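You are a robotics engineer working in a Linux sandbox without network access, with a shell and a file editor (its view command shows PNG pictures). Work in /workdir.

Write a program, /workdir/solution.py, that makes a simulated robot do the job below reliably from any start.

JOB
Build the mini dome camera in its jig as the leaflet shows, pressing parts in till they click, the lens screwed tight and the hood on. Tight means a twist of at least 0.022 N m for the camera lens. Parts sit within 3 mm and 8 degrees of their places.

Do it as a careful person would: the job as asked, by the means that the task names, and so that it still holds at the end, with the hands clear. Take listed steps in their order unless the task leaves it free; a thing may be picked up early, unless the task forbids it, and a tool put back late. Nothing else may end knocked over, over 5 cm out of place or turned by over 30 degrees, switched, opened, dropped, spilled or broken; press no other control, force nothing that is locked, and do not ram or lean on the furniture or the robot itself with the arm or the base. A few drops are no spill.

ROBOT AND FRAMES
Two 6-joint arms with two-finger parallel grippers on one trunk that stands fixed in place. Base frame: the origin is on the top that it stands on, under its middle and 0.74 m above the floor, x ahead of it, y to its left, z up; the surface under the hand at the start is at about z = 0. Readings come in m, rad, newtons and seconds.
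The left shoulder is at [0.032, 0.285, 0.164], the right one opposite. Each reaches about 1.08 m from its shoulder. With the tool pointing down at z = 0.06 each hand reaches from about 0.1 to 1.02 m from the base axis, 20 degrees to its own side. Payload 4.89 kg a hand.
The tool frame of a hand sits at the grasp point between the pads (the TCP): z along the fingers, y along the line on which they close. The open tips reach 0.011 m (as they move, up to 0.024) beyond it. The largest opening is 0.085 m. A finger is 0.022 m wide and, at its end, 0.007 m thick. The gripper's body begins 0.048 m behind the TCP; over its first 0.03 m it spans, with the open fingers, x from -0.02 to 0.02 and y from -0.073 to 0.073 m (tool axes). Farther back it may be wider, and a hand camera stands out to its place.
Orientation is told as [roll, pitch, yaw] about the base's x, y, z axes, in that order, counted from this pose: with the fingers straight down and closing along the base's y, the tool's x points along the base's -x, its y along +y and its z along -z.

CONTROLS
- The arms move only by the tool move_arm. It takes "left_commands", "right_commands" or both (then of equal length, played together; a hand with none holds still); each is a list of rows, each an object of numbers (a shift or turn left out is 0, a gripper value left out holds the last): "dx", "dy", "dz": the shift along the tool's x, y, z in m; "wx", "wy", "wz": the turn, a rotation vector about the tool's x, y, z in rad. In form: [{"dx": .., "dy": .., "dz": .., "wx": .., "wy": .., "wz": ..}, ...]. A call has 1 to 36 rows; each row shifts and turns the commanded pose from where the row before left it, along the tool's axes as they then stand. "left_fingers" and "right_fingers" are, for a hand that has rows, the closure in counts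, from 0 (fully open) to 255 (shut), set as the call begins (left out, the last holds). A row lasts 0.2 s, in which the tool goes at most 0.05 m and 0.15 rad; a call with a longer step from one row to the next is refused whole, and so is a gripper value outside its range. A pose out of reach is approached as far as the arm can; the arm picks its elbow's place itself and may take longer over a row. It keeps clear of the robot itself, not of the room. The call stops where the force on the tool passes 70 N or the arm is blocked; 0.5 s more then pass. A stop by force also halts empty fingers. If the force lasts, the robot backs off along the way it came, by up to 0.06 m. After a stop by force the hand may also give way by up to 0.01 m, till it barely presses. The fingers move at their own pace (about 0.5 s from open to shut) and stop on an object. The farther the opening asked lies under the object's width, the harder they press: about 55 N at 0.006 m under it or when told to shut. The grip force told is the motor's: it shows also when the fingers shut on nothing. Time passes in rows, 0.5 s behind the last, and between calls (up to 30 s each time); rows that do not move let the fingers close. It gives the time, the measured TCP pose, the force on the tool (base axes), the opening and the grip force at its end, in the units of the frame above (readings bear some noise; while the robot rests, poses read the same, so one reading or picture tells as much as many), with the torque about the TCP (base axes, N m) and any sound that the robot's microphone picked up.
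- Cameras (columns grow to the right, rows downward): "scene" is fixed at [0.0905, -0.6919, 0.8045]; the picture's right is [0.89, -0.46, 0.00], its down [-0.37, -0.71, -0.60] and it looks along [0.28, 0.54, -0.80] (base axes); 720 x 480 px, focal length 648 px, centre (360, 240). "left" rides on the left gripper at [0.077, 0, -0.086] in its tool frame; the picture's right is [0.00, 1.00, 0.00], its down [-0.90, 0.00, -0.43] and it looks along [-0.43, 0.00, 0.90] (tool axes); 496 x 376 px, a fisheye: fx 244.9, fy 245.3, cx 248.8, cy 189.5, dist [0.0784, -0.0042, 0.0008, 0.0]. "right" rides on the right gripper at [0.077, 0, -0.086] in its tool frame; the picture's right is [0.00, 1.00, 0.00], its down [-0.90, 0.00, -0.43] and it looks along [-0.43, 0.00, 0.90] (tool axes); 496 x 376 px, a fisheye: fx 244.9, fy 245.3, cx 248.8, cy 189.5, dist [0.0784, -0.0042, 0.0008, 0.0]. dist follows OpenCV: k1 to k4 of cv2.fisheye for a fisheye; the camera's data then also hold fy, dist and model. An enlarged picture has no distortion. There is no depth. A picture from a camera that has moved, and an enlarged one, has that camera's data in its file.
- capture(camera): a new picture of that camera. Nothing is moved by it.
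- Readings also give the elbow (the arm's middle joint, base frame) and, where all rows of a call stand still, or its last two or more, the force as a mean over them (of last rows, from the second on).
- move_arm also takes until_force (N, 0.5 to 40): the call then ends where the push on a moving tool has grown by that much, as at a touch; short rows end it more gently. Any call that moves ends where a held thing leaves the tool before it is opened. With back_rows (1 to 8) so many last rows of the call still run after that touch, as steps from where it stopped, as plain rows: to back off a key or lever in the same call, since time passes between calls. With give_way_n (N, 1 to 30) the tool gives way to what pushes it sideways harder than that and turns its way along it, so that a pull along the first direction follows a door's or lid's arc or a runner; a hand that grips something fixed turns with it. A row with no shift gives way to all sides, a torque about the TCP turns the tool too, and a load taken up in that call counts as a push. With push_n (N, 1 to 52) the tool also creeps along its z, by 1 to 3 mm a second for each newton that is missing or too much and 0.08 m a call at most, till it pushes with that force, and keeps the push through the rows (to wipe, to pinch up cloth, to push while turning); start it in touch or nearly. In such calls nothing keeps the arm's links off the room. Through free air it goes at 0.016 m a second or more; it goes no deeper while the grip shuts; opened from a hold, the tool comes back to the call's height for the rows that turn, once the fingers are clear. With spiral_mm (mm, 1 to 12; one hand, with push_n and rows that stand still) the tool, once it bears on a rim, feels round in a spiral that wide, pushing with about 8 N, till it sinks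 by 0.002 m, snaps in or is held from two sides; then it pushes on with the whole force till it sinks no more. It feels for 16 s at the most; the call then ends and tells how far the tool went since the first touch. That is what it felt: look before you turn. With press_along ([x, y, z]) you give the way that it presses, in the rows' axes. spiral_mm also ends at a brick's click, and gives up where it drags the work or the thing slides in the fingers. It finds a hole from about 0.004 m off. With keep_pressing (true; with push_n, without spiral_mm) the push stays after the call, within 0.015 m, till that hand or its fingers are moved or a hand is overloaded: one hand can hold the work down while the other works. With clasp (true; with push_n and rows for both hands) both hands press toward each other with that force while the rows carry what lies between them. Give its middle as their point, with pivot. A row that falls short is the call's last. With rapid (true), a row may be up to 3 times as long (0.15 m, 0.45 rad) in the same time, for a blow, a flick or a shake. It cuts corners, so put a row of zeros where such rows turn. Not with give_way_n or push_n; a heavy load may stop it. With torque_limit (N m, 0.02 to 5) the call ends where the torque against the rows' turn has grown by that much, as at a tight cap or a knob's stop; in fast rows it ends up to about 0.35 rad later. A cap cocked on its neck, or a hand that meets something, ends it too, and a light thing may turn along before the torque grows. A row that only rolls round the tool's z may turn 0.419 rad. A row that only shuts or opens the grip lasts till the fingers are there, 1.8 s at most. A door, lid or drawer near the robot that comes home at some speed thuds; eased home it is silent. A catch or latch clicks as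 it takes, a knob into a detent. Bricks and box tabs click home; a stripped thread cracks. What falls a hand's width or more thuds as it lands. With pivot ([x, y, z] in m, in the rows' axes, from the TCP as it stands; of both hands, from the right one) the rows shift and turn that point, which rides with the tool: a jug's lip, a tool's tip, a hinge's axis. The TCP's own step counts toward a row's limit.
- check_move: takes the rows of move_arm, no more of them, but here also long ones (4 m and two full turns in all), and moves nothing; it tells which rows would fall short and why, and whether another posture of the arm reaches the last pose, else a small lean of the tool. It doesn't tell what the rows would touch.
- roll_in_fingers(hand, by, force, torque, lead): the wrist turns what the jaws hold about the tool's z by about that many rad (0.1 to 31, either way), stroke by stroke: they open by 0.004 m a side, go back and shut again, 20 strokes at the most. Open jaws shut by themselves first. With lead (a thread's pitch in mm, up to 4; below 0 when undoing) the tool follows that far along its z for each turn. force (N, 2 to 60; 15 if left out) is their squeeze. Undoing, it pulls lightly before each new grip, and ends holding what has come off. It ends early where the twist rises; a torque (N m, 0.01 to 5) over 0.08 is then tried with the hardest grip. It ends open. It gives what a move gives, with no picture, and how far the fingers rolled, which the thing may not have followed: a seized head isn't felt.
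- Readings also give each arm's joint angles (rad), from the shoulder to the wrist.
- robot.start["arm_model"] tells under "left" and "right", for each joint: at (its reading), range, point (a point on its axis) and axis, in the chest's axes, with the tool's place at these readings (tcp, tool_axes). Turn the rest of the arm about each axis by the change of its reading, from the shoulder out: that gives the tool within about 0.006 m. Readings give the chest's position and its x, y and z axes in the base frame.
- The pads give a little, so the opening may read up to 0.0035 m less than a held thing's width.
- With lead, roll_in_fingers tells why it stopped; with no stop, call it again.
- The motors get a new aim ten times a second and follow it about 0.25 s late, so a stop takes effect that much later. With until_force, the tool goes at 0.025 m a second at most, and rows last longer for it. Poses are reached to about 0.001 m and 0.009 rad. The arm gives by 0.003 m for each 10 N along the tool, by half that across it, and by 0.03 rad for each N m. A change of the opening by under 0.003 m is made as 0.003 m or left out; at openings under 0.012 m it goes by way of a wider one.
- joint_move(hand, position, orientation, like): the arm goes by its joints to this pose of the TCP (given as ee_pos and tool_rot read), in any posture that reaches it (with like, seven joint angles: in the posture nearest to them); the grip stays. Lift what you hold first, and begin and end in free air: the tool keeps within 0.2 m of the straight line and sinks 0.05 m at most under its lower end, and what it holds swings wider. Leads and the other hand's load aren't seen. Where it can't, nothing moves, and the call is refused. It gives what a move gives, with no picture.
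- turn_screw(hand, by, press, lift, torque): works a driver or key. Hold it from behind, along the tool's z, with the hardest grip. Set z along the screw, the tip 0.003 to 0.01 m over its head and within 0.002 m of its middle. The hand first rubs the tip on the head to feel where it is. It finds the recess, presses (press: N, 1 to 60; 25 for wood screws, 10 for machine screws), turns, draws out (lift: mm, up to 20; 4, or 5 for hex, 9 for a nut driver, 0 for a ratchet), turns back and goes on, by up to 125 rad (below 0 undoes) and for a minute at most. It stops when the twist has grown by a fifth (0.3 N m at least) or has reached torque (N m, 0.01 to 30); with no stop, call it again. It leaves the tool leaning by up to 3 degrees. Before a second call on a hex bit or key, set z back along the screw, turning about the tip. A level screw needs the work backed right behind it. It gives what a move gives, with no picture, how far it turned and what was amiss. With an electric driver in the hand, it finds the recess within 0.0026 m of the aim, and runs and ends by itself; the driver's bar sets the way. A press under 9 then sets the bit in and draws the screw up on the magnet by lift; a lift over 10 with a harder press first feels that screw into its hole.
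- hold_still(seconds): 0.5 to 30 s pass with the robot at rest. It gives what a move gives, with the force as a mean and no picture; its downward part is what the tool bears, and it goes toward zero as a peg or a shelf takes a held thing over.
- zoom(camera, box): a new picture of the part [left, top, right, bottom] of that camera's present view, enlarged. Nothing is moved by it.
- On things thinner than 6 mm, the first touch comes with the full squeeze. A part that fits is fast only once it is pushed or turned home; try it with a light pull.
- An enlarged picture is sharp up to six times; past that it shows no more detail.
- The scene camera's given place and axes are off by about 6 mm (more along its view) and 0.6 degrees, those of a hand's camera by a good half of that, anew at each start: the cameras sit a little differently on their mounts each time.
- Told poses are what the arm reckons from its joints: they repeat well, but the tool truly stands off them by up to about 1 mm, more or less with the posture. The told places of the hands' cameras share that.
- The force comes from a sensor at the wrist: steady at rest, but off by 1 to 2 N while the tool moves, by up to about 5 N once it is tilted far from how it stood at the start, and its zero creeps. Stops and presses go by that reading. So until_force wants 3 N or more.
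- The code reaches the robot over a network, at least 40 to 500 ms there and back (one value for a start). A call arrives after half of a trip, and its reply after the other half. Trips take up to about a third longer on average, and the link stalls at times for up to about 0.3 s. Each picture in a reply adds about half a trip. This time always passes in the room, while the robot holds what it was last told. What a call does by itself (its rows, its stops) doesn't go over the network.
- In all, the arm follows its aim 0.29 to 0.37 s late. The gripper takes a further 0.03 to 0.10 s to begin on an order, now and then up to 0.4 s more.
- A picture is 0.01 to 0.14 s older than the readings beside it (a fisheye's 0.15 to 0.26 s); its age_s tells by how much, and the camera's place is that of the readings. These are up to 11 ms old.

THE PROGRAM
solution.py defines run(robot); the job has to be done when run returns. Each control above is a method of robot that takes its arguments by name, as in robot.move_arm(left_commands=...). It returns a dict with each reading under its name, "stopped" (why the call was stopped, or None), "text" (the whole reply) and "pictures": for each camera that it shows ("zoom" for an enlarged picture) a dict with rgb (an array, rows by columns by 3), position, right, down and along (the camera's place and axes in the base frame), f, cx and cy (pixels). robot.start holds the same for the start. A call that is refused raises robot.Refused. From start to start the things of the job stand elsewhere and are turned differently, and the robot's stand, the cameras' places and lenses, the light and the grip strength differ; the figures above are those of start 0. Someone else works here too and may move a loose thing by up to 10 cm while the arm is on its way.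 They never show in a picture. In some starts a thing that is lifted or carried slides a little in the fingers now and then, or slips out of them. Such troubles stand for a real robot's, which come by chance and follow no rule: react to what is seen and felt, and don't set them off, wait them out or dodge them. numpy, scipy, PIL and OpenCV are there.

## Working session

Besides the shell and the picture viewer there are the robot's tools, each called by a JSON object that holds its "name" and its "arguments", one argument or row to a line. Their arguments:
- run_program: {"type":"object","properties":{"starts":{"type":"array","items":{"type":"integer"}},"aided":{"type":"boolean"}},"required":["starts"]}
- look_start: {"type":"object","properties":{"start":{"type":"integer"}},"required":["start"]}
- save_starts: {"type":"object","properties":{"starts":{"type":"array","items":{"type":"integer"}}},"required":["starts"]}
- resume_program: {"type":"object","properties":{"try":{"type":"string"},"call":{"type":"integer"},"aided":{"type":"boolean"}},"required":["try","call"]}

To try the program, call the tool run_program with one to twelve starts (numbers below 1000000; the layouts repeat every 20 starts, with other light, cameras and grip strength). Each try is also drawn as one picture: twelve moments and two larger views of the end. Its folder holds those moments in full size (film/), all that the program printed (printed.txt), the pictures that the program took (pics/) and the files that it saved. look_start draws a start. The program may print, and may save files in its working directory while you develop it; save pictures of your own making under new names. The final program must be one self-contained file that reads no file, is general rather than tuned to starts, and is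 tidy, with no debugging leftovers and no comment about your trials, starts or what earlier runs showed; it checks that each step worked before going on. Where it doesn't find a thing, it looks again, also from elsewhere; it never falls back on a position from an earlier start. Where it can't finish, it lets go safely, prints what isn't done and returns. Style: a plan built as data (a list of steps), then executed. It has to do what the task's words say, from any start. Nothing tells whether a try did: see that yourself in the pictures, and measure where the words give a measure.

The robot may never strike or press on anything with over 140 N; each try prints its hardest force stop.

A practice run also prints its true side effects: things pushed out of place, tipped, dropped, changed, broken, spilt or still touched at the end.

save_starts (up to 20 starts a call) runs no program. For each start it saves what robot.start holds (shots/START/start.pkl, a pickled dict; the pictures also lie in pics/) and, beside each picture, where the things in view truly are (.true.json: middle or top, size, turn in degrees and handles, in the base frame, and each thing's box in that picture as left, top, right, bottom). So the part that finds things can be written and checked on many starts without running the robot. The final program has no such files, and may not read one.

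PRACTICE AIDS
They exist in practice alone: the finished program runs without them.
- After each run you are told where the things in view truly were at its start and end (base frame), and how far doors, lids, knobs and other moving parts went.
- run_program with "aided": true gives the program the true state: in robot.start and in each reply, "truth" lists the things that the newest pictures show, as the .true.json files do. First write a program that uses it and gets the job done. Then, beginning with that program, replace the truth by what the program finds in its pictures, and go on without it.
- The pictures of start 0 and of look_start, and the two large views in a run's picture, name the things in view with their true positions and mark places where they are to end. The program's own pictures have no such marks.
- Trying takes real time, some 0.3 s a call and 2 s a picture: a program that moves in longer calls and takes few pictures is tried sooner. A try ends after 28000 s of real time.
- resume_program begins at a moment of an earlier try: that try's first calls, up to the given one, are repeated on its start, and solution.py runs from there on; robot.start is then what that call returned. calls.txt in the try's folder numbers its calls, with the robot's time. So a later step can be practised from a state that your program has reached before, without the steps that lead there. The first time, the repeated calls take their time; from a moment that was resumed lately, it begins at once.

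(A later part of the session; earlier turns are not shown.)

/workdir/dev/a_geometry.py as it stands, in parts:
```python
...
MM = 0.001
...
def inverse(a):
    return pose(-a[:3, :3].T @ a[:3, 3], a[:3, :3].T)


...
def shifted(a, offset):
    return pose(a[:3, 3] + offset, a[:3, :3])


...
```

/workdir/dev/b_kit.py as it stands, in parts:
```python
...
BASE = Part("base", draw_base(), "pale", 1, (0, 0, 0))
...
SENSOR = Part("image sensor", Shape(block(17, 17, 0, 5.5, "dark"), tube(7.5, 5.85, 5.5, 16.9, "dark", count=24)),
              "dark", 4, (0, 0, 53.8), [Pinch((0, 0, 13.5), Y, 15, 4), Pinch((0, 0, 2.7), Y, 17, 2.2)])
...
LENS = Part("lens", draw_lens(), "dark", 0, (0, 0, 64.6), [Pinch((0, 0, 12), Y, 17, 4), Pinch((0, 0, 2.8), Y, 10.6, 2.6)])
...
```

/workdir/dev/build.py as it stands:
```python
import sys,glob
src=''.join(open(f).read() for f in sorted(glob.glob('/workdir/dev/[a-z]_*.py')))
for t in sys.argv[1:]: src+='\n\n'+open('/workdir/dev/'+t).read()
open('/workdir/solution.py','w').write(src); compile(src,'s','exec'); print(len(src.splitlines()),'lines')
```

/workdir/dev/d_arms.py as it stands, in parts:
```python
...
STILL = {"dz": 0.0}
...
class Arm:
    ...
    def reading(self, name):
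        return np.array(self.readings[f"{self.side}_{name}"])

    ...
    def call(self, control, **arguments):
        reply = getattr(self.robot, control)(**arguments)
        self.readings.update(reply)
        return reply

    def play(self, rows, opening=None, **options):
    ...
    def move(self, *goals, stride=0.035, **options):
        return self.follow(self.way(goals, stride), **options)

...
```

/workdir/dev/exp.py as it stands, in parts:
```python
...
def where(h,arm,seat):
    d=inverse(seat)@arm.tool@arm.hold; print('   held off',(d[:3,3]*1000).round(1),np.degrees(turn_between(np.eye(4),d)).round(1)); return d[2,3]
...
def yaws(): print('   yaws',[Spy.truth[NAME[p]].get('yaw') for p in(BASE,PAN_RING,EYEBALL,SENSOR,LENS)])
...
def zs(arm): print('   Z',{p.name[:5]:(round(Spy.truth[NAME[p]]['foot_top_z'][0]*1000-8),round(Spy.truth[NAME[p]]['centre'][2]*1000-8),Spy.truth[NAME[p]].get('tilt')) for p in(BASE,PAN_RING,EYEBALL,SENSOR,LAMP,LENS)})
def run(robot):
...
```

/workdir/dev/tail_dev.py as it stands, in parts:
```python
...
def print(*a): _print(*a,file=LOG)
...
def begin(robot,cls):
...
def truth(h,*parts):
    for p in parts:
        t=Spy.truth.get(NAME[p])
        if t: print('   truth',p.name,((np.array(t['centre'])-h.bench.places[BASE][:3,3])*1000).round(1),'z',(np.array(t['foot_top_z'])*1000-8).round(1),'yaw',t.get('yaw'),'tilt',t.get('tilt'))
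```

```bash
cd /workdir; cat dev/g_job.py dev/tail_dev.py dev/exp.py dev/tools.py dev/test_plan.py dev/ov.py; python3 tab.py 2>/dev/null | head -5; ls runs
```

```text
# ---------------------------------------------------------------- handling parts

CLEAR = 0.11          # hands and what they hold travel above this height
STAND_OFF = 0.085     # a hand looks from this far back before it takes a part


class Setback(Exception):
    """A step went wrong and has to be begun again."""


def backed(tool, by):
    return tool @ pose(-by * Z)


class Hands:
    """Looks, reaches, takes and passes on."""

    def __init__(self, robot):
        readings = dict(robot.start)
        self.arms = [Arm(robot, readings, side) for side in ("left", "right")]
        self.bench = Bench()
        self.planner = Planner(self.bench, self.arms)

    def other(self, arm):
        return self.arms[arm is self.arms[0]]

    def travel(self, arm, goal, opening=None):
        """Goes up, across and down, over the parts and clear of the leaflet and the shoulders."""
        points = hand_points(round(arm.opening, 2))
        if arm.part:
            points = np.vstack([points, apply(arm.hold, arm.part.shape.corners)])
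        for height in np.arange(CLEAR, 0.35, 0.04):
            ends = [shifted(end, max(0.0, height - apply(end, points)[:, 2].min()) * Z) for end in (arm.tool, goal)]
            way = arm.way([*ends, goal])
            way[1:-1] = [shifted(tool, arm.outward(tool)) for tool in way[1:-1]]
            if self.bench.leaflet is None or all(self.bench.behind_leaflet(apply(tool, points)).max() < -4 * MM for tool in way):
                break
        if not arm.follow(way, opening=opening):
            raise Setback(f"the {arm.side} arm didn't get through")

    def park(self, arm):
        spot = tool_down([0.6, 0.35 * np.sign(arm.points[0, 1]), 0.5])
        if distance(arm.tool, spot) > 0.02:
            self.travel(arm, spot)

    def lead(self, arm):
        """Gives one arm the bench to itself."""
        self.park(self.other(arm))

    def overview(self, arm, rows, x=0.42):
        self.lead(arm)
        views = []
        for y in rows:
            self.travel(arm, tool_down([x, y, 0.36]), WIDE_OPEN)
            views += [arm.look([x + ahead, y, 0], 0.135) for ahead in (-0.17, 0.03)]
        return views

    def set_up(self):
        """Finds the base and the parts, and learns how each hand's camera sits."""
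        views = {}
        for arm, rows in zip(self.arms, ((0.36, 0.15), (-0.48, -0.27, -0.06))):
            views[arm] = self.overview(arm, rows)
            arm.board_colour = board_colour([view.rgb for view in views[arm]])
            for view in views[arm]:
                view.board_colour = arm.board_colour
        everything = sum(views.values(), [])
        base, merit = self.bench.find_base(everything)
        for arm in self.arms[::-1]:
            base = self.calibrate(arm, base)
            for view in views[arm]:
                view.camera = view.told @ arm.mount
        self.bench.places[BASE] = base
        self.bench.find_fixtures(everything)
        for thorough in (False, True):
            for parts in LOOK_ALIKES:
                self.bench.spot([part for part in parts if part not in self.bench.places], everything, thorough)

    def calibrate(self, arm, base):
        self.lead(arm)
        middle, views = base[:3, 3], []
        level = min(np.arange(-1.5, 1.5, 0.1), key=lambda yaw: abs(arm.solve(tool_down(middle + 0.2 * Z, yaw), 0)[5]))
        for height, yaw, radius in ((0.29, 0, 0.1), (0.117, -2, 0.075), (0.117, 0, 0.075), (0.117, 2, 0.075)):
            self.travel(arm, tool_down(middle + height * Z, level + yaw))
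            views.append(arm.look(middle, radius))
        arm.mount, base, support = fit_mount(views, base)
        return base

    def viewpoints(self, arm, point, count=2):
        """Tool poses from which the arm's camera sees a point from different sides."""
        options = []
        for lean, way, yaw in product((0, 0.25, 0.5), circle(1, 0, count=8), np.arange(-2.5, 3, 0.5)):
            tool = backed(pose(point, turn(lean * way) @ tool_down(point, yaw)[:3, :3]), 0.115)
            points = apply(tool, hand_points(WIDE_OPEN))
            if (lean or way[0] == 1) and points[:, 2].min() > 0.095 and self.bench.behind_leaflet(points).max() < -0.015:
                options.append((tool, unit(apply(tool, arm.camera_on_tool[:3, 3]) - point)))
        chosen = []
        for _ in range(count):
            costs = [(abs(angle_between(sight, Z) - 0.5) + 0.1 * tool[0, 0] + 0.2 * angle_between(tool[:3, 2], -Z)
                      + sum(2 * max(0.0, 0.8 - angle_between(sight, before)) for _, before in chosen), (tool, sight))
                     for tool, sight in options]
            best_view = cheapest(costs, lambda option: (self.planner.strain(arm, option[0]), option))[1]
            chosen += [best_view] if best_view else []
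        return [tool for tool, _ in chosen]

    def close_views(self, arm, point, radius, count=2):
        self.lead(arm)
        views = []
        for tool in self.viewpoints(arm, point, count):
            self.travel(arm, tool, WIDE_OPEN)
            views.append(arm.look(point, radius))
        return views

    def examine(self, part):
        """Finds a loose part's exact pose."""
        point = apply(self.bench.places[part], part.shape.middle)
        arm = self.arms[int(point[1] < self.bench.places[BASE][1, 3] + 0.02)]
        views = self.close_views(arm, point, part.shape.radius + 0.025)
        place, merit = self.bench.fit(part, views, point, True)
        if merit < FOUND:
            del self.bench.places[part]
            raise Setback(f"the {part.name} isn't where it was")
        self.bench.places[part] = self.bench.level_off(part, place)

    def close_on(self, stance, part):
        """From just behind a stance, moves in and shuts the fingers on the part."""
        arm, tool = stance.arm, stance.tool
        near = backed(tool, 12 * MM)
        arm.move(near, stride=0.005, until_force=8)
        arm.settle(near)
        arm.move(tool, stride=0.003, until_force=6)
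        if distance(arm.tool, tool) > 2.5 * MM:
            raise Setback(f"the fingers met something on their way to the {part.name}")
        arm.play([STILL] * 3, max(0.0, stance.grip.width - 7 * MM))
        if not -4.5 * MM < arm.opening - stance.grip.width < 2 * MM:
            raise Setback(f"the fingers didn't shut on the {part.name} as they should")
        hold = inverse(arm.tool) @ stance.place
        arm.part, arm.hold = part, shifted(hold, (inverse(stance.grip.tool) - hold)[1, 3] * Y)

    def take(self, stance, part):
        arm = stance.arm
        self.lead(arm)
        self.travel(arm, backed(stance.tool, STAND_OFF), stance.grip.openings[1])
        self.close_on(stance, part)
        del self.bench.places[part]
        arm.move(shifted(arm.tool, 0.04 * Z), stride=0.008)

    def check_hold(self, arm):
        """Looks how the part sits in the fingers; gives the picture."""
        part, tool = arm.part, arm.tool
        view = arm.look(apply(tool @ arm.hold, part.shape.middle), part.shape.radius + 0.02)
        camera, cameras = view.camera, [view.camera]

        def arrange(values):
            return tool @ nudged(arm.hold @ pose(part.shape.middle), values) @ pose(-part.shape.middle), cameras

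        values, support = adjust(part.shape, [view], arrange, (1.5 * MM, 0.4 * MM, 0.7 * MM, 0.02, 0.06, 0.02),
                                 (14, 10, 7, 5, 3, 2))
        print("hold", part.name, (values * [1000, 1000, 1000, 57, 57, 57]).round(1), round(support, 2))
        arm.hold = inverse(tool) @ arrange(values)[0]
        return view

    def let_go(self, arm, opening):
        place, part = arm.tool @ arm.hold, arm.part
        arm.play([STILL] * 2, opening)
        arm.part = None
        arm.move(backed(arm.tool, 0.05), stride=0.008)
        return place

    def hand_over(self, give, receive):
        giver, taker, part = give.arm, receive.arm, give.arm.part
        self.travel(giver, give.place @ inverse(giver.hold))
        self.travel(taker, backed(receive.tool, 0.06), receive.grip.openings[1])
        self.check_hold(giver)
        place = giver.tool @ giver.hold
        view = taker.look(apply(place, part.shape.middle), part.shape.radius + 0.02)
        view.bodies.append(giver.fingers)
        seen, merit = refine(part.shape, place, [view], (MM, MM, MM, 0.02, 0.02, 0.02), 2.5 * MM)
        print("taker sees", ((seen - place)[:3, 3] * 1000).round(1), round(merit, 2))
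        self.close_on(Stance(taker, receive.grip, seen @ inverse(give.place) @ receive.place), part)
        self.let_go(giver, give.grip.openings[1])
        self.park(giver)

    def fetch(self, part, end):
        """Gets the part into the hand that can set it at the end; gives the stance in which to do so."""
        self.examine(part)
        route = self.planner.route(part, end)
        if not route:
            raise Setback(f"no grip on the {part.name} is free")
        self.take(route[0], part)
        if len(route) > 2:
            self.hand_over(*route[1:3])
        return route[-1]
import pickle,json,os,time
ALL=[BASE,RING,CIRCUIT_BOARD,MICROPHONE,SPEAKER,POWER_MODULE,PAN_RING,EYEBALL,SENSOR,LAMP,LENS,LINER,HOOD]
NAME={BASE:'mini dome base',RING:'sealing ring',CIRCUIT_BOARD:'round circuit board',MICROPHONE:'microphone',SPEAKER:'speaker',POWER_MODULE:'power module',PAN_RING:'pan ring',EYEBALL:'camera eyeball',SENSOR:'image sensor',LAMP:'infrared lamp ring',LENS:'camera lens',LINER:'dome liner',HOOD:'mini dome hood'}
BY={p.name:p for p in ALL}
LOG=open('log.txt','w',buffering=1); _print=print
def print(*a): _print(*a,file=LOG)
class Spy:
    n=0; truth={}
    def __init__(s,robot): s.r=robot; s.start=robot.start; s.Refused=robot.Refused
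    def __getattr__(s,name):
        def f(**k):
            Spy.n+=1; r=getattr(s.r,name)(**k)
            for t in r.get('truth',[]): Spy.truth[t['name']]=t
            if name!='zoom':
                side='left' if 'left_commands' in k or k.get('hand')=='left' else 'right'
                o={a:(np.round(b,3).tolist() if not isinstance(b,(str,bool)) else b) for a,b in k.items() if 'commands' not in a}
                extra=[l for l in r['text'].splitlines() if not l.startswith(('left','right','chest','clock','truth'))]
                extra=' | '.join(extra).replace('the force on the tool changed by as much as was asked; the commanded pose now lies on the row\'s line, as far along as the tool got','touch')
                o={a.replace(side+'_',''):b for a,b in o.items() if a not in('press_along','hand')}
                print(f"  #{Spy.n} {r['clock']:.0f}s {name[:4]} {side[0]} {len(k.get(side+'_commands',[]))} {o} p{np.round(np.array(r[side+'_ee_pos'])*1000,1).tolist()} F{np.round(r[side+'_contact_force'],1).tolist()} Tz{r[side+'_ft_torque'][2]} w{r[side+'_grip_width']*1000:.1f} g{r[side+'_gripper_force']:.0f}",('|| '+extra) if extra else '')
            return r
        return f
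def overlay(view,bodies,gamma=0.7):
    im=(255*(view.rgb/255.)**gamma).astype(np.uint8)
    for k,(s,p) in enumerate(bodies):
        try: pts,pix,nr=view.edges_of(s,p,120,[b for j,b in enumerate(bodies) if j!=k])
        except Exception: continue
        for q in pix: cv2.circle(im,tuple(int(round((a-0.5)*16)) for a in q),12,[(0,255,0),(255,0,255),(255,255,0),(0,255,255)][k%4],-1,cv2.LINE_AA,4)
    return im[::-1,::-1]
PENDING=[]; _look=Arm.look; os.makedirs('ov',exist_ok=True); H=[]
def flush():
    h=H[0]
    while PENDING:
        n,v,tools=PENDING.pop(0)
        bodies=[(a.part.shape,t@a.hold) for a,t in zip(h.arms,tools) if a.part][:1]+[(p.shape,pl) for p,pl in h.bench.places.items() if v.sees(pl[:3,3],-100)]
        cv2.imwrite(f'ov/{n:04d}.jpg',overlay(v,bodies)[...,::-1],[1,92])
def look(self,*a):
    v=_look(self,*a); PENDING.append((Spy.n,v,[x.tool for x in H[0].arms])); print(f'  #{Spy.n} look {self.side}'); return v
Arm.look=look
def wrap(cls,name):
    f=getattr(cls,name)
    def g(self,*a,**k):
        print(name,*[x.name for x in a if isinstance(x,Part)])
        try: return f(self,*a,**k)
        finally: flush()
    setattr(cls,name,g)
for n_ in('set_up','examine','check_hold'): wrap(Hands,n_)
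def save(h,tag):
    b=h.bench
    pickle.dump(dict(n=Spy.n,places={p.name:v for p,v in b.places.items()},fitted=[p.name for p in b.fitted],fix=(b.board,b.leaflet,b.stands),start=h.start0,readings={k:v for k,v in h.arms[0].readings.items() if k!='pictures'},
      arms=[(a.mount,a.board_colour,a.part and a.part.name,a.hold) for a in h.arms]),open(f'ck_{tag}.pkl','wb')); print('CHECKPOINT',tag,Spy.n); _print('ck',tag,Spy.n)
def begin(robot,cls):
    spy=Spy(robot)
    if robot.start['clock']>0:
        ck=pickle.load(open(open('/workdir/dev/resume.txt').read().strip(),'rb')); spy.start=ck['start']; h=cls(spy); b=h.bench; Spy.n=ck['n']
        h.arms[0].readings.update(ck['readings']); h.arms[0].readings.update({k:v for k,v in robot.start.items() if k!='pictures'})
        b.places={BY[k]:v for k,v in ck['places'].items()}; b.fitted=[BY[k] for k in ck['fitted']]; b.board,b.leaflet,b.stands=ck['fix']
        for a,(m,c,p,ho) in zip(h.arms,ck['arms']): a.mount,a.board_colour,a.part,a.hold=m,c,p and BY[p],ho
    else: h=cls(spy)
    h.start0=dict(spy.start); H.append(h); return h
def truth(h,*parts):
    for p in parts:
        t=Spy.truth.get(NAME[p])
        if t: print('   truth',p.name,((np.array(t['centre'])-h.bench.places[BASE][:3,3])*1000).round(1),'z',(np.array(t['foot_top_z'])*1000-8).round(1),'yaw',t.get('yaw'),'tilt',t.get('tilt'))
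def hover(h,part,lift):
    seat=h.bench.places[BASE]@part.seat
    st=h.fetch(part,seat@pose([0,0,0.009*(part is RING)])); arm=st.arm
    seat=st.place@pose([0,0,-0.009*(part is RING)])
    h.travel(arm,shifted(seat,lift*MM*Z)@inverse(arm.hold)); h.check_hold(arm)
    g=shifted(seat,lift*MM*Z)@inverse(arm.hold); arm.settle(g)
    return st,seat
def where(h,arm,seat):
    d=inverse(seat)@arm.tool@arm.hold; print('   held off',(d[:3,3]*1000).round(1),np.degrees(turn_between(np.eye(4),d)).round(1)); return d[2,3]
def inspect(h,arm,part,seat,count=2):
    h.bench.places[part]=seat
    vs=h.close_views(arm,apply(seat,part.shape.middle),max(0.04,part.shape.radius+0.012),count)
    pl,m=match(part.shape,[seat],lattice(3*MM,0.5*MM,np.arange(-4,10)*MM),vs,RESTING,h.bench.bodies([part]))
    d=inverse(seat)@pl; print('   seen off',part.name,(d[:3,3]*1000).round(1),np.degrees(turn_between(np.eye(4),d)).round(1),round(m,2)); truth(h,part)
    h.bench.places[part]=pl; flush(); h.bench.places[part]=seat; h.bench.fitted.append(part)
def generic(h,part,entry):
    st,seat=hover(h,part,entry+5); arm=st.arm; save(h,'held_'+part.name.split()[0]); where(h,arm,seat)
    arm.move(shifted(seat,-1*MM*Z)@inverse(arm.hold),stride=0.002,until_force=5); z=where(h,arm,seat)
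    along=(arm.tool[:3,:3].T@-Z).tolist()
    if z>2.5*MM: arm.play([STILL]*5,push_n=15,spiral_mm=3,press_along=along)
    else: arm.play([STILL]*10,push_n=15,press_along=along)
    where(h,arm,seat)
    if 'snap' not in arm.readings['text']: arm.play([STILL]*10,push_n=35,press_along=along); where(h,arm,seat)
    h.let_go(arm,st.grip.openings[1]); inspect(h,arm,part,seat); save(h,'done_'+part.name.split()[0])
def yaws(): print('   yaws',[Spy.truth[NAME[p]].get('yaw') for p in(BASE,PAN_RING,EYEBALL,SENSOR,LENS)])
def tz(arm,n=5):
    v=[]
    for _ in range(n): arm.call('hold_still',seconds=0.5); v.append(arm.reading('ft_torque')[2])
    print('   TZ',np.round(np.mean(v),3),v); return np.mean(v)
def zs(arm): print('   Z',{p.name[:5]:(round(Spy.truth[NAME[p]]['foot_top_z'][0]*1000-8),round(Spy.truth[NAME[p]]['centre'][2]*1000-8),Spy.truth[NAME[p]].get('tilt')) for p in(BASE,PAN_RING,EYEBALL,SENSOR,LAMP,LENS)})
def run(robot):
    h=begin(robot,Hands); arm=next(a for a in h.arms if a.part); seat=h.bench.places[BASE]@LENS.seat
    def down(): arm.play([{'dz':0.001}]*14+[STILL]*2,until_force=3); zs(arm)
    def test(tag):
        print('LIFT',tag)
        for k in range(3): arm.play([{'dz':-0.001}]*2+[STILL]*3); zs(arm)
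        down()
    down(); test('after touch')
    print('OPEN'); arm.play([STILL]*3,0.025); zs(arm); arm.play([STILL]*3,0.010); test('after regrip')
    print('TURN'); arm.play([{'dz':0.001}]); 
    for k in range(3): arm.play([{'wz':0.1}]*7+[STILL]*2)
    test('after turn')
    print('OPEN'); arm.play([STILL]*3,0.025); zs(arm)
import sys,json,glob,pickle,time
for _f in sorted(glob.glob('/workdir/dev/[a-z]_*.py')):
    exec(compile(open(_f).read(),_f,'exec'))
from data import *
def overlay(view,bodies,scale=1,gamma=0.7,count=260,crop=None):
    im=(255*(view.rgb/255.)**gamma).astype(np.uint8)
    im=cv2.resize(im,None,fx=scale,fy=scale,interpolation=cv2.INTER_CUBIC)
    allp=[]
    for k,(s,p) in enumerate(bodies):
        pts,pix,nr=view.edges_of(s,p,count,[b for j,b in enumerate(bodies) if j!=k]); allp.append(pix)
        for q in pix: cv2.circle(im,tuple(int(round((a*scale-0.5)*16)) for a in q),10,[(0,255,0),(255,0,255),(255,255,0),(0,255,255)][k%4],-1,cv2.LINE_AA,4)
    if crop and len(allp[0]):
        lo,hi=allp[0].min(0),allp[0].max(0); c=(lo+hi)/2*scale; h=int(max(hi-lo)*scale*crop/2)+6
        im=cv2.getRectSubPix(im,(2*h,2*h),tuple(map(float,c)))
    return im[::-1,::-1]
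NAME={BASE:'mini dome base',RING:'sealing ring',CIRCUIT_BOARD:'round circuit board',MICROPHONE:'microphone',SPEAKER:'speaker',POWER_MODULE:'power module',PAN_RING:'pan ring',EYEBALL:'camera eyeball',SENSOR:'image sensor',LAMP:'infrared lamp ring',LENS:'camera lens',LINER:'dome liner',HOOD:'mini dome hood'}
def fingers(tool,opening):
    return [(Shape(*(block(*(h-l)[:2],l[2],h[2],'dark',(l+h)[:2]/2) for l,h in hand_boxes(opening)[:6]/MM)),tool)]
def prep(s):
    MO=pickle.load(open('/workdir/dev/mounts008.pkl','rb'))
    D=load(f'/workdir/runs/008_start{s}/data.pkl')
    ref={h:board_colour([d['pic']['rgb'] for d in D if d['hand']==h and d['tag']=='survey']) for h in('left','right')}
    for d in D: d['v']=View(d['pic'],MO[s][d['hand']],fingers(d['tool'],d['opening']),ref[d['hand']])
    return D
def run_pics(run):
    d=glob.glob(f'/workdir/runs/{run}*')[0]; out=[]
    for f in sorted(glob.glob(d+'/pics/*_zoom.png')):
        j=json.load(open(f[:-3]+'json')); j['rgb']=cv2.imread(f)[...,::-1]; out.append(j)
    return out
from tools import *
import os
ORDER=[RING,CIRCUIT_BOARD,MICROPHONE,SPEAKER,POWER_MODULE,PAN_RING,EYEBALL,SENSOR,LAMP,LENS,LINER,HOOD]
def bench_of(s):
    f=f'/tmp/bench{s}.pkl'
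    if not os.path.exists(f):
        D=prep(s); S=[d['v'] for d in D if d['tag']=='survey']; b=Bench(); base,m=b.find_base(S)
        b.places[BASE]=refine(BASE.shape,base,[d['v'] for d in D if d['tag']=='calib'],LEVEL,4*MM)[0]; b.find_fixtures(S)
        for p in ORDER:
            ds=[d for d in D if d['tag']==NAME[p]]
            t=(ds[-1] if ds else D[-1])['truth'][NAME[p]]
            b.places[p]=b.fit(p,[d['v'] for d in ds] if len(ds)>1 else S,np.array(t['centre']),True)[0]
        pickle.dump(({p.name:v for p,v in b.places.items()},b.board,b.leaflet,b.stands),open(f,'wb'))
    pl,bo,le,st=pickle.load(open(f,'rb')); b=Bench(); b.board,b.leaflet,b.stands=bo,le,st
    b.places={p:pl[p.name] for p in [BASE]+ORDER}
    for p in ORDER: b.places[p]=b.level_off(p,b.places[p])
    return b
def say(st):
    t=st.tool; g=st.grip
    return f"{st.arm.side[0]} w{g.width*1000:.0f} c{g.cost:.1f} t{np.degrees(angle_between(t[:3,2],-Z)):.0f}"
if __name__=='__main__':
  for s in map(int,sys.argv[1:]):
    b=bench_of(s); rd=pickle.load(open(f'../shots/{s%20}/start.pkl','rb')); arms=[Arm(None,rd,h) for h in('left','right')]
    P=Planner(b,arms); out=f'{s}: '
    for p in ORDER:
        t0=time.time(); end=b.places[BASE]@p.seat@pose([0,0,0.009*(p is RING)]); on=[o.name for o in b.lying_on(p)]
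        r=P.route(p,end)
        out+=f"{p.name.split()[-1]}{on or ''} {time.time()-t0:.0f}s [{' > '.join(map(say,r)) if r else 'NONE'}] "
        b.places[p]=b.places[BASE]@p.seat; b.fitted.append(p)
    print(out,flush=True)
import sys,cv2,glob,numpy as np
run=glob.glob(f'/workdir/runs/{sys.argv[1]}*')[0]; size=int(sys.argv[2]); ims=[]
for n in sys.argv[3:]:
    f=f'{run}/ov/{int(n):04d}.jpg' if n[0]!='r' else glob.glob(f'{run}/pics/*{int(n[1:]):03d}_zoom.png')[0]
    im=cv2.imread(f)
    if n[0]=='r': im=(255*(im[::-1,::-1]/255.)**0.7).astype(np.uint8)
    im=cv2.resize(im,(size,size),interpolation=cv2.INTER_AREA); cv2.putText(im,n,(4,16),0,0.5,(0,0,255),1); ims.append(im)
cols=min(len(ims),max(1,1500//size))
while len(ims)%cols: ims.append(0*ims[0])
cv2.imwrite('/tmp/o.png',np.vstack([np.hstack(ims[i:i+cols]) for i in range(0,len(ims),cols)]))
0 board [0.305, -0.12, 0.011] -90.0 base [0.252, -0.12, 0.024] -90.0 leaf [0.574, -0.107, 0.133] -89.0 [0.5289, 0.1876, 0.2874] [0.5282, -0.1893, 0.33] [ 0.0905 -0.6919  0.8045]
1 board [0.305, -0.02, 0.011] -90.0 base [0.252, -0.02, 0.024] -90.0 leaf [0.57, -0.02, 0.133] -90.0 [0.4849, 0.4152, 0.2635] [0.557, -0.0683, 0.2962] [-0.0268 -0.7182  0.6275]
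2 board [0.355, -0.07, 0.011] -90.0 base [0.302, -0.07, 0.024] -90.0 leaf [0.62, -0.073, 0.133] -90.0 [0.6478, 0.4232, 0.3242] [0.5485, -0.1176, 0.3422] [0.0119 0.0614 1.1146]
3 board [0.305, -0.12, 0.011] -90.0 base [0.252, -0.12, 0.024] -90.0 leaf [0.57, -0.12, 0.133] -90.0 [0.5417, 0.1462, 0.2931] [0.5288, -0.187, 0.3416] [ 0.0246 -0.7247  0.7288]
4 board [0.355, -0.07, 0.011] -90.0 base [0.302, -0.07, 0.024] -90.0 leaf [0.625, -0.089, 0.133] -90.0 [0.5229, 0.2029, 0.3203] [0.533, -0.2737, 0.3232] [ 0.1383 -0.762   0.6577]
002_start0
003_start0
004_start0
005_start0
006_start1
006_start12
006_start16
006_start2
007_start9
008_start100
008_start103
008_start106
008_start108
008_start110
008_start111
008_start112
008_start116
008_start117
008_start118
009_start0
010_start5
011_start5
012_start5
013_start5
014_start5
015_start5
016_start5
017_start5
```

```bash
cd /workdir
cut -c1-230 runs/016_start5/log.txt | tail -45; echo; cut -c1-230 runs/017_start5/log.txt | head -30
```

```text
  #329 795s move r 4 {} p[293.9, -70.5, 110.8] F[-0.1, -0.6, 0.2] Tz-0.01 w16.8 g28 
   held off [ 0.1 -0.2  6.1] [ 2.000e-01 -1.000e-01 -1.651e+02]
  #330 796s move r 4 {} p[293.9, -70.6, 110.9] F[-0.2, -0.4, 0.2] Tz-0.01 w16.8 g28 
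   held off [ 0.1 -0.3  6.2] [ 2.000e-01 -1.000e-01 -1.651e+02]
  #331 798s move r 4 {} p[294.1, -70.3, 109.8] F[0.1, 0.1, -0.1] Tz0.0 w16.8 g28 
   held off [0.2 0.1 5.1] [ 2.000e-01  1.000e-01 -1.651e+02]
  #332 800s move r 4 {} p[294.0, -70.6, 108.6] F[-0.2, -0.2, -0.2] Tz0.01 w16.8 g27 
   held off [ 0.2 -0.3  3.9] [ 2.000e-01 -1.000e-01 -1.651e+02]
  #333 801s move r 4 {} p[294.0, -70.6, 108.6] F[0.3, -0.5, 0.1] Tz0.02 w16.8 g27 
   held off [ 0.2 -0.3  3.9] [ 2.000e-01 -1.000e-01 -1.651e+02]
  #334 803s move r 4 {} p[294.3, -70.2, 108.0] F[0.4, 0.2, 0.5] Tz0.01 w16.8 g28 
   held off [0.4 0.1 3.3] [ 1.000e-01 -1.000e-01 -1.651e+02]
  #335 804s move r 4 {} p[294.3, -70.2, 107.7] F[-0.5, -0.5, 2.4] Tz0.01 w16.8 g27 || heard: pop
   held off [0.5 0.1 3. ] [ 2.000e-01 -1.000e-01 -1.651e+02]
  #336 806s move r 4 {} p[294.3, -70.2, 107.7] F[-0.6, -0.8, 2.7] Tz0.02 w16.8 g27 
   held off [0.5 0.1 3. ] [ 2.000e-01 -1.000e-01 -1.651e+02]
  #337 808s move r 4 {} p[294.4, -70.2, 107.7] F[-0.7, -0.9, 6.2] Tz0.02 w16.8 g27 
   held off [0.6 0.1 3. ] [ 2.000e-01 -1.000e-01 -1.651e+02]
LIFT
  #338 809s move r 4 {} p[294.4, -70.2, 107.7] F[-0.5, -0.7, 3.3] Tz0.01 w16.8 g27 
  #339 811s move r 4 {} p[294.3, -70.2, 107.7] F[-0.2, -0.2, 0.4] Tz0.01 w16.8 g27 
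  #340 812s move r 4 {} p[294.2, -70.5, 108.9] F[-0.4, -0.8, 0.6] Tz0.01 w16.8 g28 
DOWN
  #341 814s move r 4 {} p[294.4, -70.4, 108.8] F[-0.1, -1.0, 2.4] Tz0.01 w16.8 g28 
  #342 815s move r 4 {} p[294.2, -70.8, 108.7] F[-0.4, -1.2, 4.7] Tz0.01 w16.8 g28 
  #343 817s move r 4 {} p[294.7, -70.4, 108.6] F[-0.8, -1.6, 7.7] Tz0.01 w16.8 g27 
TURN
  #344 818s move r 5 {} p[294.4, -70.4, 108.5] F[-0.2, -0.6, 7.7] Tz0.01 w16.8 g28 
  #345 820s move r 5 {} p[294.2, -70.4, 108.5] F[-0.6, 0.2, 6.9] Tz0.03 w16.8 g27 
  #346 822s move r 5 {} p[294.2, -70.4, 108.5] F[-0.6, 0.3, 7.4] Tz0.0 w16.8 g27 
  #347 824s move r 5 {} p[294.5, -70.2, 108.5] F[0.0, 0.0, 7.0] Tz0.02 w16.8 g27 
LIFT
  #348 825s move r 4 {} p[294.5, -70.2, 108.6] F[0.2, -0.2, 4.6] Tz0.01 w16.8 g27 
  #349 827s move r 4 {} p[294.4, -70.3, 108.7] F[0.9, 0.7, 2.1] Tz0.01 w16.8 g27 
  #350 828s move r 4 {} p[293.9, -70.7, 108.9] F[0.7, 0.9, 0.6] Tz0.02 w16.8 g27 
  #351 830s move r 4 {} p[294.0, -70.5, 108.7] F[0.3, 0.0, 2.5] Tz0.01 w16.8 g27 
  #352 832s move r 4 {} p[294.2, -70.5, 108.5] F[-0.2, -1.0, 5.6] Tz0.02 w16.8 g28 
OPEN
  #353 834s move r 3 {'fingers': 180} p[294.2, -70.5, 108.7] F[-0.2, -0.6, -0.4] Tz0.02 w25.7 g0 
  #354 835s move r 3 {'fingers': 225} p[294.2, -70.5, 108.9] F[-0.3, -1.2, 0.4] Tz0.03 w16.8 g27 
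PRESS
  #355 838s move r 8 {'push_n': 22} p[294.9, -69.8, 104.4] F[-4.3, -2.5, 22.5] Tz-0.02 w16.8 g28 
   truth lens [ 1.   0.1 75. ] z [67. 83.] yaw 37.0 tilt 0
   truth image sensor [ 1.   0.1 63. ] z [55. 72.] yaw -90.0 tilt 0
   truth eyeball [ 1.   0.1 46. ] z [32. 61.] yaw 90.0 tilt 0

  #328 795s move r 16 {'until_force': 3} p[294.0, -70.2, 107.8] F[-0.5, -0.4, 0.6] Tz0.02 w16.8 g27 || heard: pop | stopped in row 12 (right hand): touch
   Z {'base': (0, 16, 0), 'pan r': (26, 42, 0), 'eyeba': (32, 47, 0), 'image': (55, 64, 1), 'lamp ': (61, 64, 0), 'lens': (68, 76, 1)}
LIFT after touch
  #329 797s move r 5 {} p[294.1, -70.3, 109.7] F[-0.1, -0.8, -0.7] Tz0.0 w16.8 g28 
   Z {'base': (0, 16, 0), 'pan r': (26, 42, 0), 'eyeba': (32, 47, 0), 'image': (57, 66, 1), 'lamp ': (62, 66, 1), 'lens': (70, 78, 1)}
  #330 798s move r 5 {} p[294.0, -70.6, 111.6] F[0.1, -0.5, -0.6] Tz0.0 w16.8 g28 
   Z {'base': (0, 16, 0), 'pan r': (26, 42, 0), 'eyeba': (32, 47, 0), 'image': (59, 68, 1), 'lamp ': (64, 68, 1), 'lens': (71, 80, 1)}
  #331 800s move r 5 {} p[294.4, -70.3, 113.6] F[-0.3, -0.6, -1.1] Tz0.01 w16.8 g28 
   Z {'base': (0, 16, 0), 'pan r': (26, 42, 0), 'eyeba': (32, 47, 0), 'image': (61, 69, 1), 'lamp ': (66, 70, 1), 'lens': (73, 82, 1)}
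  #332 802s move r 16 {'until_force': 3} p[294.3, -70.2, 108.9] F[-0.1, -0.7, 1.0] Tz0.02 w16.8 g27 || stopped in row 8 (right hand): touch
   Z {'base': (0, 16, 0), 'pan r': (26, 42, 0), 'eyeba': (32, 47, 0), 'image': (56, 65, 1), 'lamp ': (62, 65, 1), 'lens': (69, 77, 1)}
OPEN
  #333 804s move r 3 {'fingers': 180} p[294.3, -70.2, 108.8] F[-0.5, -1.0, -0.1] Tz0.01 w25.7 g0 
   Z {'base': (0, 16, 0), 'pan r': (26, 42, 0), 'eyeba': (32, 47, 0), 'image': (56, 65, 0), 'lamp ': (62, 65, 0), 'lens': (69, 77, 0)}
  #334 805s move r 3 {'fingers': 225} p[293.9, -70.9, 109.0] F[-0.2, -0.6, 0.3] Tz0.02 w16.8 g27 
LIFT after regrip
  #335 807s move r 5 {} p[294.0, -70.8, 110.4] F[0.0, -0.4, 0.2] Tz0.02 w16.8 g27 
   Z {'base': (0, 16, 0), 'pan r': (26, 42, 0), 'eyeba': (32, 47, 0), 'image': (58, 66, 0), 'lamp ': (63, 66, 0), 'lens': (70, 78, 0)}
  #336 809s move r 5 {} p[293.8, -70.6, 112.2] F[-0.5, -0.8, 0.1] Tz0.01 w16.8 g27 
   Z {'base': (0, 16, 0), 'pan r': (26, 42, 0), 'eyeba': (32, 47, 0), 'image': (60, 68, 0), 'lamp ': (65, 68, 0), 'lens': (72, 80, 0)}
  #337 811s move r 5 {} p[293.8, -70.8, 114.4] F[-0.6, -0.6, -0.7] Tz0.0 w16.8 g28 
   Z {'base': (0, 16, 0), 'pan r': (26, 42, 0), 'eyeba': (32, 47, 0), 'image': (62, 70, 0), 'lamp ': (67, 70, 0), 'lens': (74, 82, 0)}
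  #338 813s move r 16 {'until_force': 3} p[294.0, -70.6, 108.9] F[-0.7, -0.6, 0.7] Tz0.03 w16.8 g27 || stopped in row 8 (right hand): touch
   Z {'base': (0, 16, 0), 'pan r': (26, 42, 0), 'eyeba': (32, 47, 0), 'image': (56, 65, 0), 'lamp ': (62, 65, 0), 'lens': (69, 77, 0)}
TURN
  #339 814s move r 1 {} p[294.1, -70.5, 108.8] F[-0.5, -1.1, 3.5] Tz0.02 w16.8 g27 
  #340 816s move r 9 {} p[293.9, -70.0, 108.9] F[0.1, -0.5, 3.1] Tz0.01 w16.8 g27 
  #341 819s move r 9 {} p[293.7, -70.1, 109.0] F[1.7, 1.7, 2.7] Tz0.01 w16.8 g27 
  #342 822s move r 9 {} p[294.3, -70.1, 109.0] F[1.0, 1.7, 2.4] Tz-0.01 w16.8 g28 
LIFT after turn
```

View /workdir/start0/pics/000_scene.png

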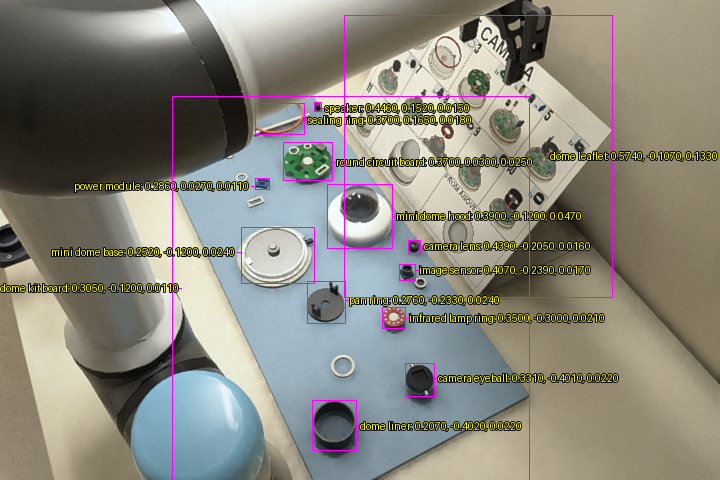

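```bash
cd /workdir/dev; python3 - <<'E'
s=open('exp.py').read()
s=s[:s.index('def run(robot)')]
open('exp_lib.py','w').write(s)
open('exp.py','w').write('''def run(robot):
    h=begin(robot,Hands); arm=next(a for a in h.arms if a.part); seat=h.bench.places[BASE]@LENS.seat
    arm.move(shifted(seat,4.3*MM*Z)@inverse(arm.hold),stride=0.002); where(h,arm,seat); zs(arm)
    print('OPEN'); arm.play([STILL]*3,0.025); zs(arm); truth(h,SENSOR,LENS)
    arm.play([{'dz':0.001}]+[STILL]*2)
    print('GRIP'); arm.play([STILL]*3,0.014); zs(arm)
    print('PULL')
    for k in range(3):
        arm.play([{'dz':-0.0006}]+[STILL]*3); zs(arm)
        if arm.reading('contact_force')[2]<-3: break
    print('OPEN'); arm.play([STILL]*3,0.025); zs(arm)
    for k in range(3):
        r=arm.call('roll_in_fingers',hand=arm.side,by=4.0,force=8,torque=0.028,lead=0.5); zs(arm); yaws()
''')
E
cat resume.txt; python3 build.py tail_dev.py exp_lib.py exp.py
```

```text
/workdir/runs/012_start5/ck_held_lens.pkl
1466 lines
```

{"name": "resume_program", "arguments": {
  "try": "012_start5",
  "call": 327,
  "aided": true
}}

```text
start 5: the program ran to its end; ended at 837 s after 11 calls; force stops 0; side effects: md lens is still touched; picture: runs/018_start5/film.png
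truly, at the start (base frame, m): sealing ring middle [0.42, 0.215, 0.018], turned -90.0 degrees; infrared lamp ring middle [0.4, -0.25, 0.021], turned -90.0 degrees; dome liner middle [0.326, -0.35, 0.022], turned -78.0 degrees; round circuit board middle [0.42, 0.08, 0.025], turned -70.0 degrees; power module middle [0.52, 0.259, 0.003], turned -166.0 degrees; speaker middle [0.291, 0.076, 0.015], turned 6.0 degrees; microphone middle [0.313, 0.243, 0.012], turned -172.0 degrees; pan ring middle [0.305, -0.195, 0.024], turned -75.0 degrees; camera eyeball middle [0.484, -0.314, 0.022], turned 70.0 degrees; image sensor middle [0.49, -0.258, 0.017], turned -53.0 degrees; camera lens middle [0.493, 0.003, 0.016], turned 93.0 degrees; mini dome hood middle [0.446, -0.091, 0.047], turned 66.0 degrees; dome leaflet middle [0.629, -0.04, 0.133], turned -91.0 degrees; dome kit board middle [0.355, -0.07, 0.011], turned -90.0 degrees; mini dome base middle [0.302, -0.07, 0.024], turned -90.0 degrees; teal t-shirt middle [0.371, 0.614, 0.046], its own corners (two of the hem, then the upper outer ends) [[0.414, 0.712, 0.002], [0.395, 0.68, 0.001], [0.331, 0.71, 0.031], [0.346, 0.71, 0.004]], the middle of its top edge [0.35, 0.555, 0.079], 12% lying open
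truly, at the end (base frame, m): sealing ring middle [0.296, -0.07, 0.02], turned -171.0 degrees; infrared lamp ring middle [0.295, -0.069, 0.072], turned -59.0 degrees; dome liner middle [0.326, -0.35, 0.022], turned -78.0 degrees; round circuit board middle [0.295, -0.069, 0.029], turned -89.0 degrees; power module middle [0.296, -0.103, 0.032], turned 91.0 degrees; speaker middle [0.295, -0.037, 0.03], turned -33.0 degrees; microphone middle [0.318, -0.046, 0.031], turned -165.0 degrees; pan ring middle [0.295, -0.069, 0.05], turned -90.0 degrees; camera eyeball middle [0.295, -0.069, 0.055], turned 90.0 degrees; image sensor middle [0.296, -0.069, 0.072], turned -87.0 degrees; camera lens middle [0.296, -0.069, 0.083], turned -125.0 degrees; mini dome hood middle [0.446, -0.091, 0.047], turned 66.0 degrees; mini dome base middle [0.302, -0.069, 0.024], turned -90.0 degrees; dome kit board middle [0.355, -0.07, 0.011], turned -90.0 degrees; dome leaflet middle [0.629, -0.04, 0.133], turned -91.0 degrees
```

```bash
cd /workdir; cut -c1-260 runs/018_start5/log.txt
```

```text
  #328 797s move r 23 {} p[296.1, -69.6, 108.9] F[1.1, -1.2, -0.2] Tz-0.03 w16.8 g28 
   held off [0.1 0.5 4.2] [ 0.1 -0.1 -0.2]
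   Z {'base': (0, 16, 0), 'pan r': (26, 42, 0), 'eyeba': (32, 47, 0), 'image': (55, 64, 1), 'lamp ': (61, 64, 0), 'lens': (69, 77, 1)}
OPEN
  #329 799s move r 3 {'fingers': 180} p[296.1, -69.6, 108.9] F[-0.5, -0.4, 0.0] Tz-0.01 w25.7 g0 
   Z {'base': (0, 16, 0), 'pan r': (26, 42, 0), 'eyeba': (32, 47, 0), 'image': (55, 64, 0), 'lamp ': (61, 64, 0), 'lens': (68, 76, 0)}
   truth image sensor [ 1.   1.1 64. ] z [55. 72.] yaw -89.0 tilt 0
   truth lens [ 1.   1.1 76. ] z [68. 84.] yaw -94.0 tilt 0
  #330 800s move r 3 {} p[296.2, -69.6, 107.9] F[-0.6, -0.8, -0.3] Tz-0.02 w25.7 g0 
GRIP
  #331 802s move r 3 {'fingers': 213} p[296.2, -69.7, 108.0] F[-0.7, -0.4, -0.2] Tz-0.02 w16.8 g17 
   Z {'base': (0, 16, 0), 'pan r': (26, 42, 0), 'eyeba': (32, 47, 0), 'image': (55, 64, 0), 'lamp ': (61, 64, 0), 'lens': (68, 76, 0)}
PULL
  #332 804s move r 4 {} p[296.2, -69.7, 108.0] F[-0.6, -0.8, -0.3] Tz-0.02 w16.8 g16 
   Z {'base': (0, 16, 0), 'pan r': (26, 42, 0), 'eyeba': (32, 47, 0), 'image': (55, 64, 0), 'lamp ': (61, 64, 0), 'lens': (68, 76, 0)}
  #333 805s move r 4 {} p[296.1, -69.8, 109.2] F[-0.6, -0.3, -0.6] Tz-0.02 w16.8 g17 
   Z {'base': (0, 16, 0), 'pan r': (26, 42, 0), 'eyeba': (32, 47, 0), 'image': (55, 64, 0), 'lamp ': (61, 64, 0), 'lens': (69, 77, 0)}
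  #334 807s move r 4 {} p[296.1, -69.9, 109.1] F[-1.0, -0.6, -0.3] Tz-0.02 w16.8 g16 
   Z {'base': (0, 16, 0), 'pan r': (26, 42, 0), 'eyeba': (32, 47, 0), 'image': (55, 64, 0), 'lamp ': (61, 64, 0), 'lens': (69, 77, 0)}
OPEN
  #335 808s move r 3 {'fingers': 180} p[296.1, -69.9, 109.0] F[-0.5, -0.4, 0.1] Tz-0.02 w25.7 g0 
   Z {'base': (0, 16, 0), 'pan r': (26, 42, 0), 'eyeba': (32, 47, 0), 'image': (55, 64, 0), 'lamp ': (61, 64, 0), 'lens': (68, 76, 0)}
  #336 813s roll r 0 {'by': 4.0, 'force': 8, 'torque': 0.028, 'lead': 0.5} p[296.1, -69.9, 109.3] F[-0.7, -1.2, 0.0] Tz0.0 w16.8 g44 || heard: pop | fingers rolled: 1.047 | strokes: 1 | stopped: it has come off its thread and is still held
   Z {'base': (0, 16, 0), 'pan r': (26, 42, 0), 'eyeba': (32, 47, 0), 'image': (55, 64, 1), 'lamp ': (61, 64, 0), 'lens': (68, 76, 1)}
   yaws [-89.0, -90.0, 90.0, -91.0, -154.0]
  #337 822s roll r 0 {'by': 4.0, 'force': 8, 'torque': 0.028, 'lead': 0.5} p[295.7, -70.1, 108.9] F[0.1, -1.1, -0.2] Tz0.0 w25.2 g0 || heard: snap | fingers rolled: 3.997 | strokes: 2
   Z {'base': (0, 16, 0), 'pan r': (26, 42, 0), 'eyeba': (32, 47, 0), 'image': (55, 64, 0), 'lamp ': (61, 64, 0), 'lens': (67, 75, 0)}
   yaws [-90.0, -90.0, 90.0, -92.0, -23.0]
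  #338 836s roll r 0 {'by': 4.0, 'force': 8, 'torque': 0.028, 'lead': 0.5} p[295.9, -69.9, 109.0] F[-0.1, -0.8, -0.4] Tz0.01 w16.8 g43 || heard: pop | fingers rolled: 1.763 | strokes: 2 | stopped: it has come off its thread and is still held
   Z {'base': (0, 16, 0), 'pan r': (26, 42, 0), 'eyeba': (32, 47, 0), 'image': (55, 64, 1), 'lamp ': (61, 64, 0), 'lens': (67, 75, 1)}
   yaws [-90.0, -90.0, 90.0, -87.0, -126.0]
```

```bash
cd /workdir; cut -c1-250 runs/015_start5/log.txt | head -70; echo; grep -n "heard" runs/01[1-4]_start5/log.txt | cut -c1-330
```

```text
  #330 798s move r 2 {'fingers': 180} p[294.2, -70.4, 107.4] F[0.4, -0.6, -0.1] Tz0.01 w25.7 g0 || heard: snap
  #331 800s move r 10 {} p[294.3, -70.0, 105.6] F[0.0, -0.7, -0.4] Tz0.0 w25.7 g0 
  #332 802s move r 3 {'fingers': 225} p[294.4, -70.2, 105.7] F[0.0, -0.9, -0.1] Tz0.0 w16.8 g27 
  #333 810s move r 27 {'push_n': 8, 'torque_limit': 0.03} p[295.6, -69.5, 105.4] F[4.1, 1.2, 8.6] Tz0.02 w16.8 g28 
total 2.698 dict_keys(['stopped', 'text', 'clock', 'left_ee_pos', 'left_tool_rot', 'left_contact_force', 'left_ft_torque', 'left_grip_width', 'left_gripper_force', 'left_joint angles', 'left_elbow', 'right_ee_pos', 'right_tool_rot', 'right_contact_fo
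   yaws [-89.0, -90.0, 90.0, -89.0, -49.0]
  #334 817s move r 27 {'push_n': 8, 'torque_limit': 0.03} p[294.5, -70.7, 105.1] F[-1.2, -2.5, 8.1] Tz0.0 w16.8 g27 
total 5.402 dict_keys(['stopped', 'text', 'clock', 'left_ee_pos', 'left_tool_rot', 'left_contact_force', 'left_ft_torque', 'left_grip_width', 'left_gripper_force', 'left_joint angles', 'left_elbow', 'right_ee_pos', 'right_tool_rot', 'right_contact_fo
   yaws [-89.0, -90.0, 90.0, -89.0, 156.0]
  #335 818s move r 2 {'fingers': 180} p[294.5, -70.7, 105.2] F[-0.2, -0.7, 0.2] Tz0.0 w25.7 g0 
  #336 822s move r 15 {} p[294.7, -70.5, 102.4] F[-0.4, -0.8, -0.2] Tz-0.01 w25.7 g0 
  #337 824s move r 3 {'fingers': 225} p[294.6, -70.2, 102.6] F[-1.1, -0.6, -0.1] Tz-0.02 w16.8 g28 
  #338 826s move r 27 {'push_n': 8, 'torque_limit': 0.03} p[294.5, -69.9, 102.5] F[-0.3, -0.9, 0.9] Tz-0.02 w16.8 g28 || stopped in row 5 (right hand): the torque grew by the amount asked; the commanded pose is now the measured one
total 5.835 
   yaws [-89.0, -90.0, 90.0, -89.0, 131.0]
  #339 827s move r 27 {'push_n': 8, 'torque_limit': 0.03} p[294.6, -69.7, 102.5] F[-0.7, -0.5, 1.2] Tz0.02 w16.8 g29 || stopped in row 4 (right hand): the torque grew by the amount asked; the commanded pose is now the measured one
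total 5.968999999999999 
   yaws [-89.0, -90.0, 90.0, -89.0, 124.0]
  #340 828s move r 2 {'fingers': 180} p[294.6, -69.7, 102.5] F[-0.4, -0.6, -0.3] Tz0.01 w25.2 g0 
  #341 830s move r 3 {} p[294.6, -69.7, 102.4] F[-0.7, -0.5, -0.2] Tz-0.01 w25.2 g0 
  #342 831s move r 3 {'fingers': 225} p[294.7, -69.9, 102.5] F[-0.4, -0.7, 0.3] Tz-0.02 w16.8 g27 
  #343 834s move r 27 {'push_n': 8, 'torque_limit': 0.03} p[294.7, -69.8, 102.4] F[-0.4, -1.3, 0.9] Tz0.02 w16.8 g27 || stopped in row 6 (right hand): the torque grew by the amount asked; the commanded pose is now the measured one
total 6.396999999999999 
   yaws [-89.0, -89.0, 90.0, -89.0, 100.0]
  #344 840s move r 27 {'push_n': 8, 'torque_limit': 0.03} p[295.1, -69.7, 102.0] F[-0.3, 0.0, 7.8] Tz-0.01 w16.8 g27 
total 9.079999999999998 
   yaws [-89.0, -90.0, 90.0, -89.0, -55.0]
  #345 842s move r 2 {'fingers': 180} p[295.1, -69.7, 102.1] F[-0.2, -0.7, 0.0] Tz0.0 w25.7 g0 
  #346 844s move r 9 {} p[294.8, -69.6, 99.1] F[-0.6, -1.1, -0.3] Tz0.0 w25.7 g0 
  #347 846s move r 3 {'fingers': 225} p[295.0, -69.9, 99.3] F[-0.2, -1.6, 0.1] Tz0.02 w16.8 g28 
CHECKPOINT nearly 347

runs/011_start5/log.txt:311:heard: snap
runs/011_start5/log.txt:414:heard: snap
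runs/011_start5/log.txt:533:heard: snap
runs/011_start5/log.txt:557:heard: snap
runs/011_start5/log.txt:660:heard: snap
runs/011_start5/log.txt:740:heard: snap
runs/011_start5/log.txt:841:heard: snap
runs/012_start5/log.txt:26:  #328 794s move r 9 {'until_force': 4} p[294.0, -70.2, 107.7] F[-0.2, -0.4, 0.6] Tz0.02 w16.8 g27 || heard: pop | stopped in row 8 (right hand): touch
runs/014_start5/log.txt:169:  #448 1076s move r 10 {'push_n': 35} p[296.7, -68.3, 77.1] F[-4.9, -8.7, 33.2] Tz-0.03 w59.3 g34 || heard: snap
```

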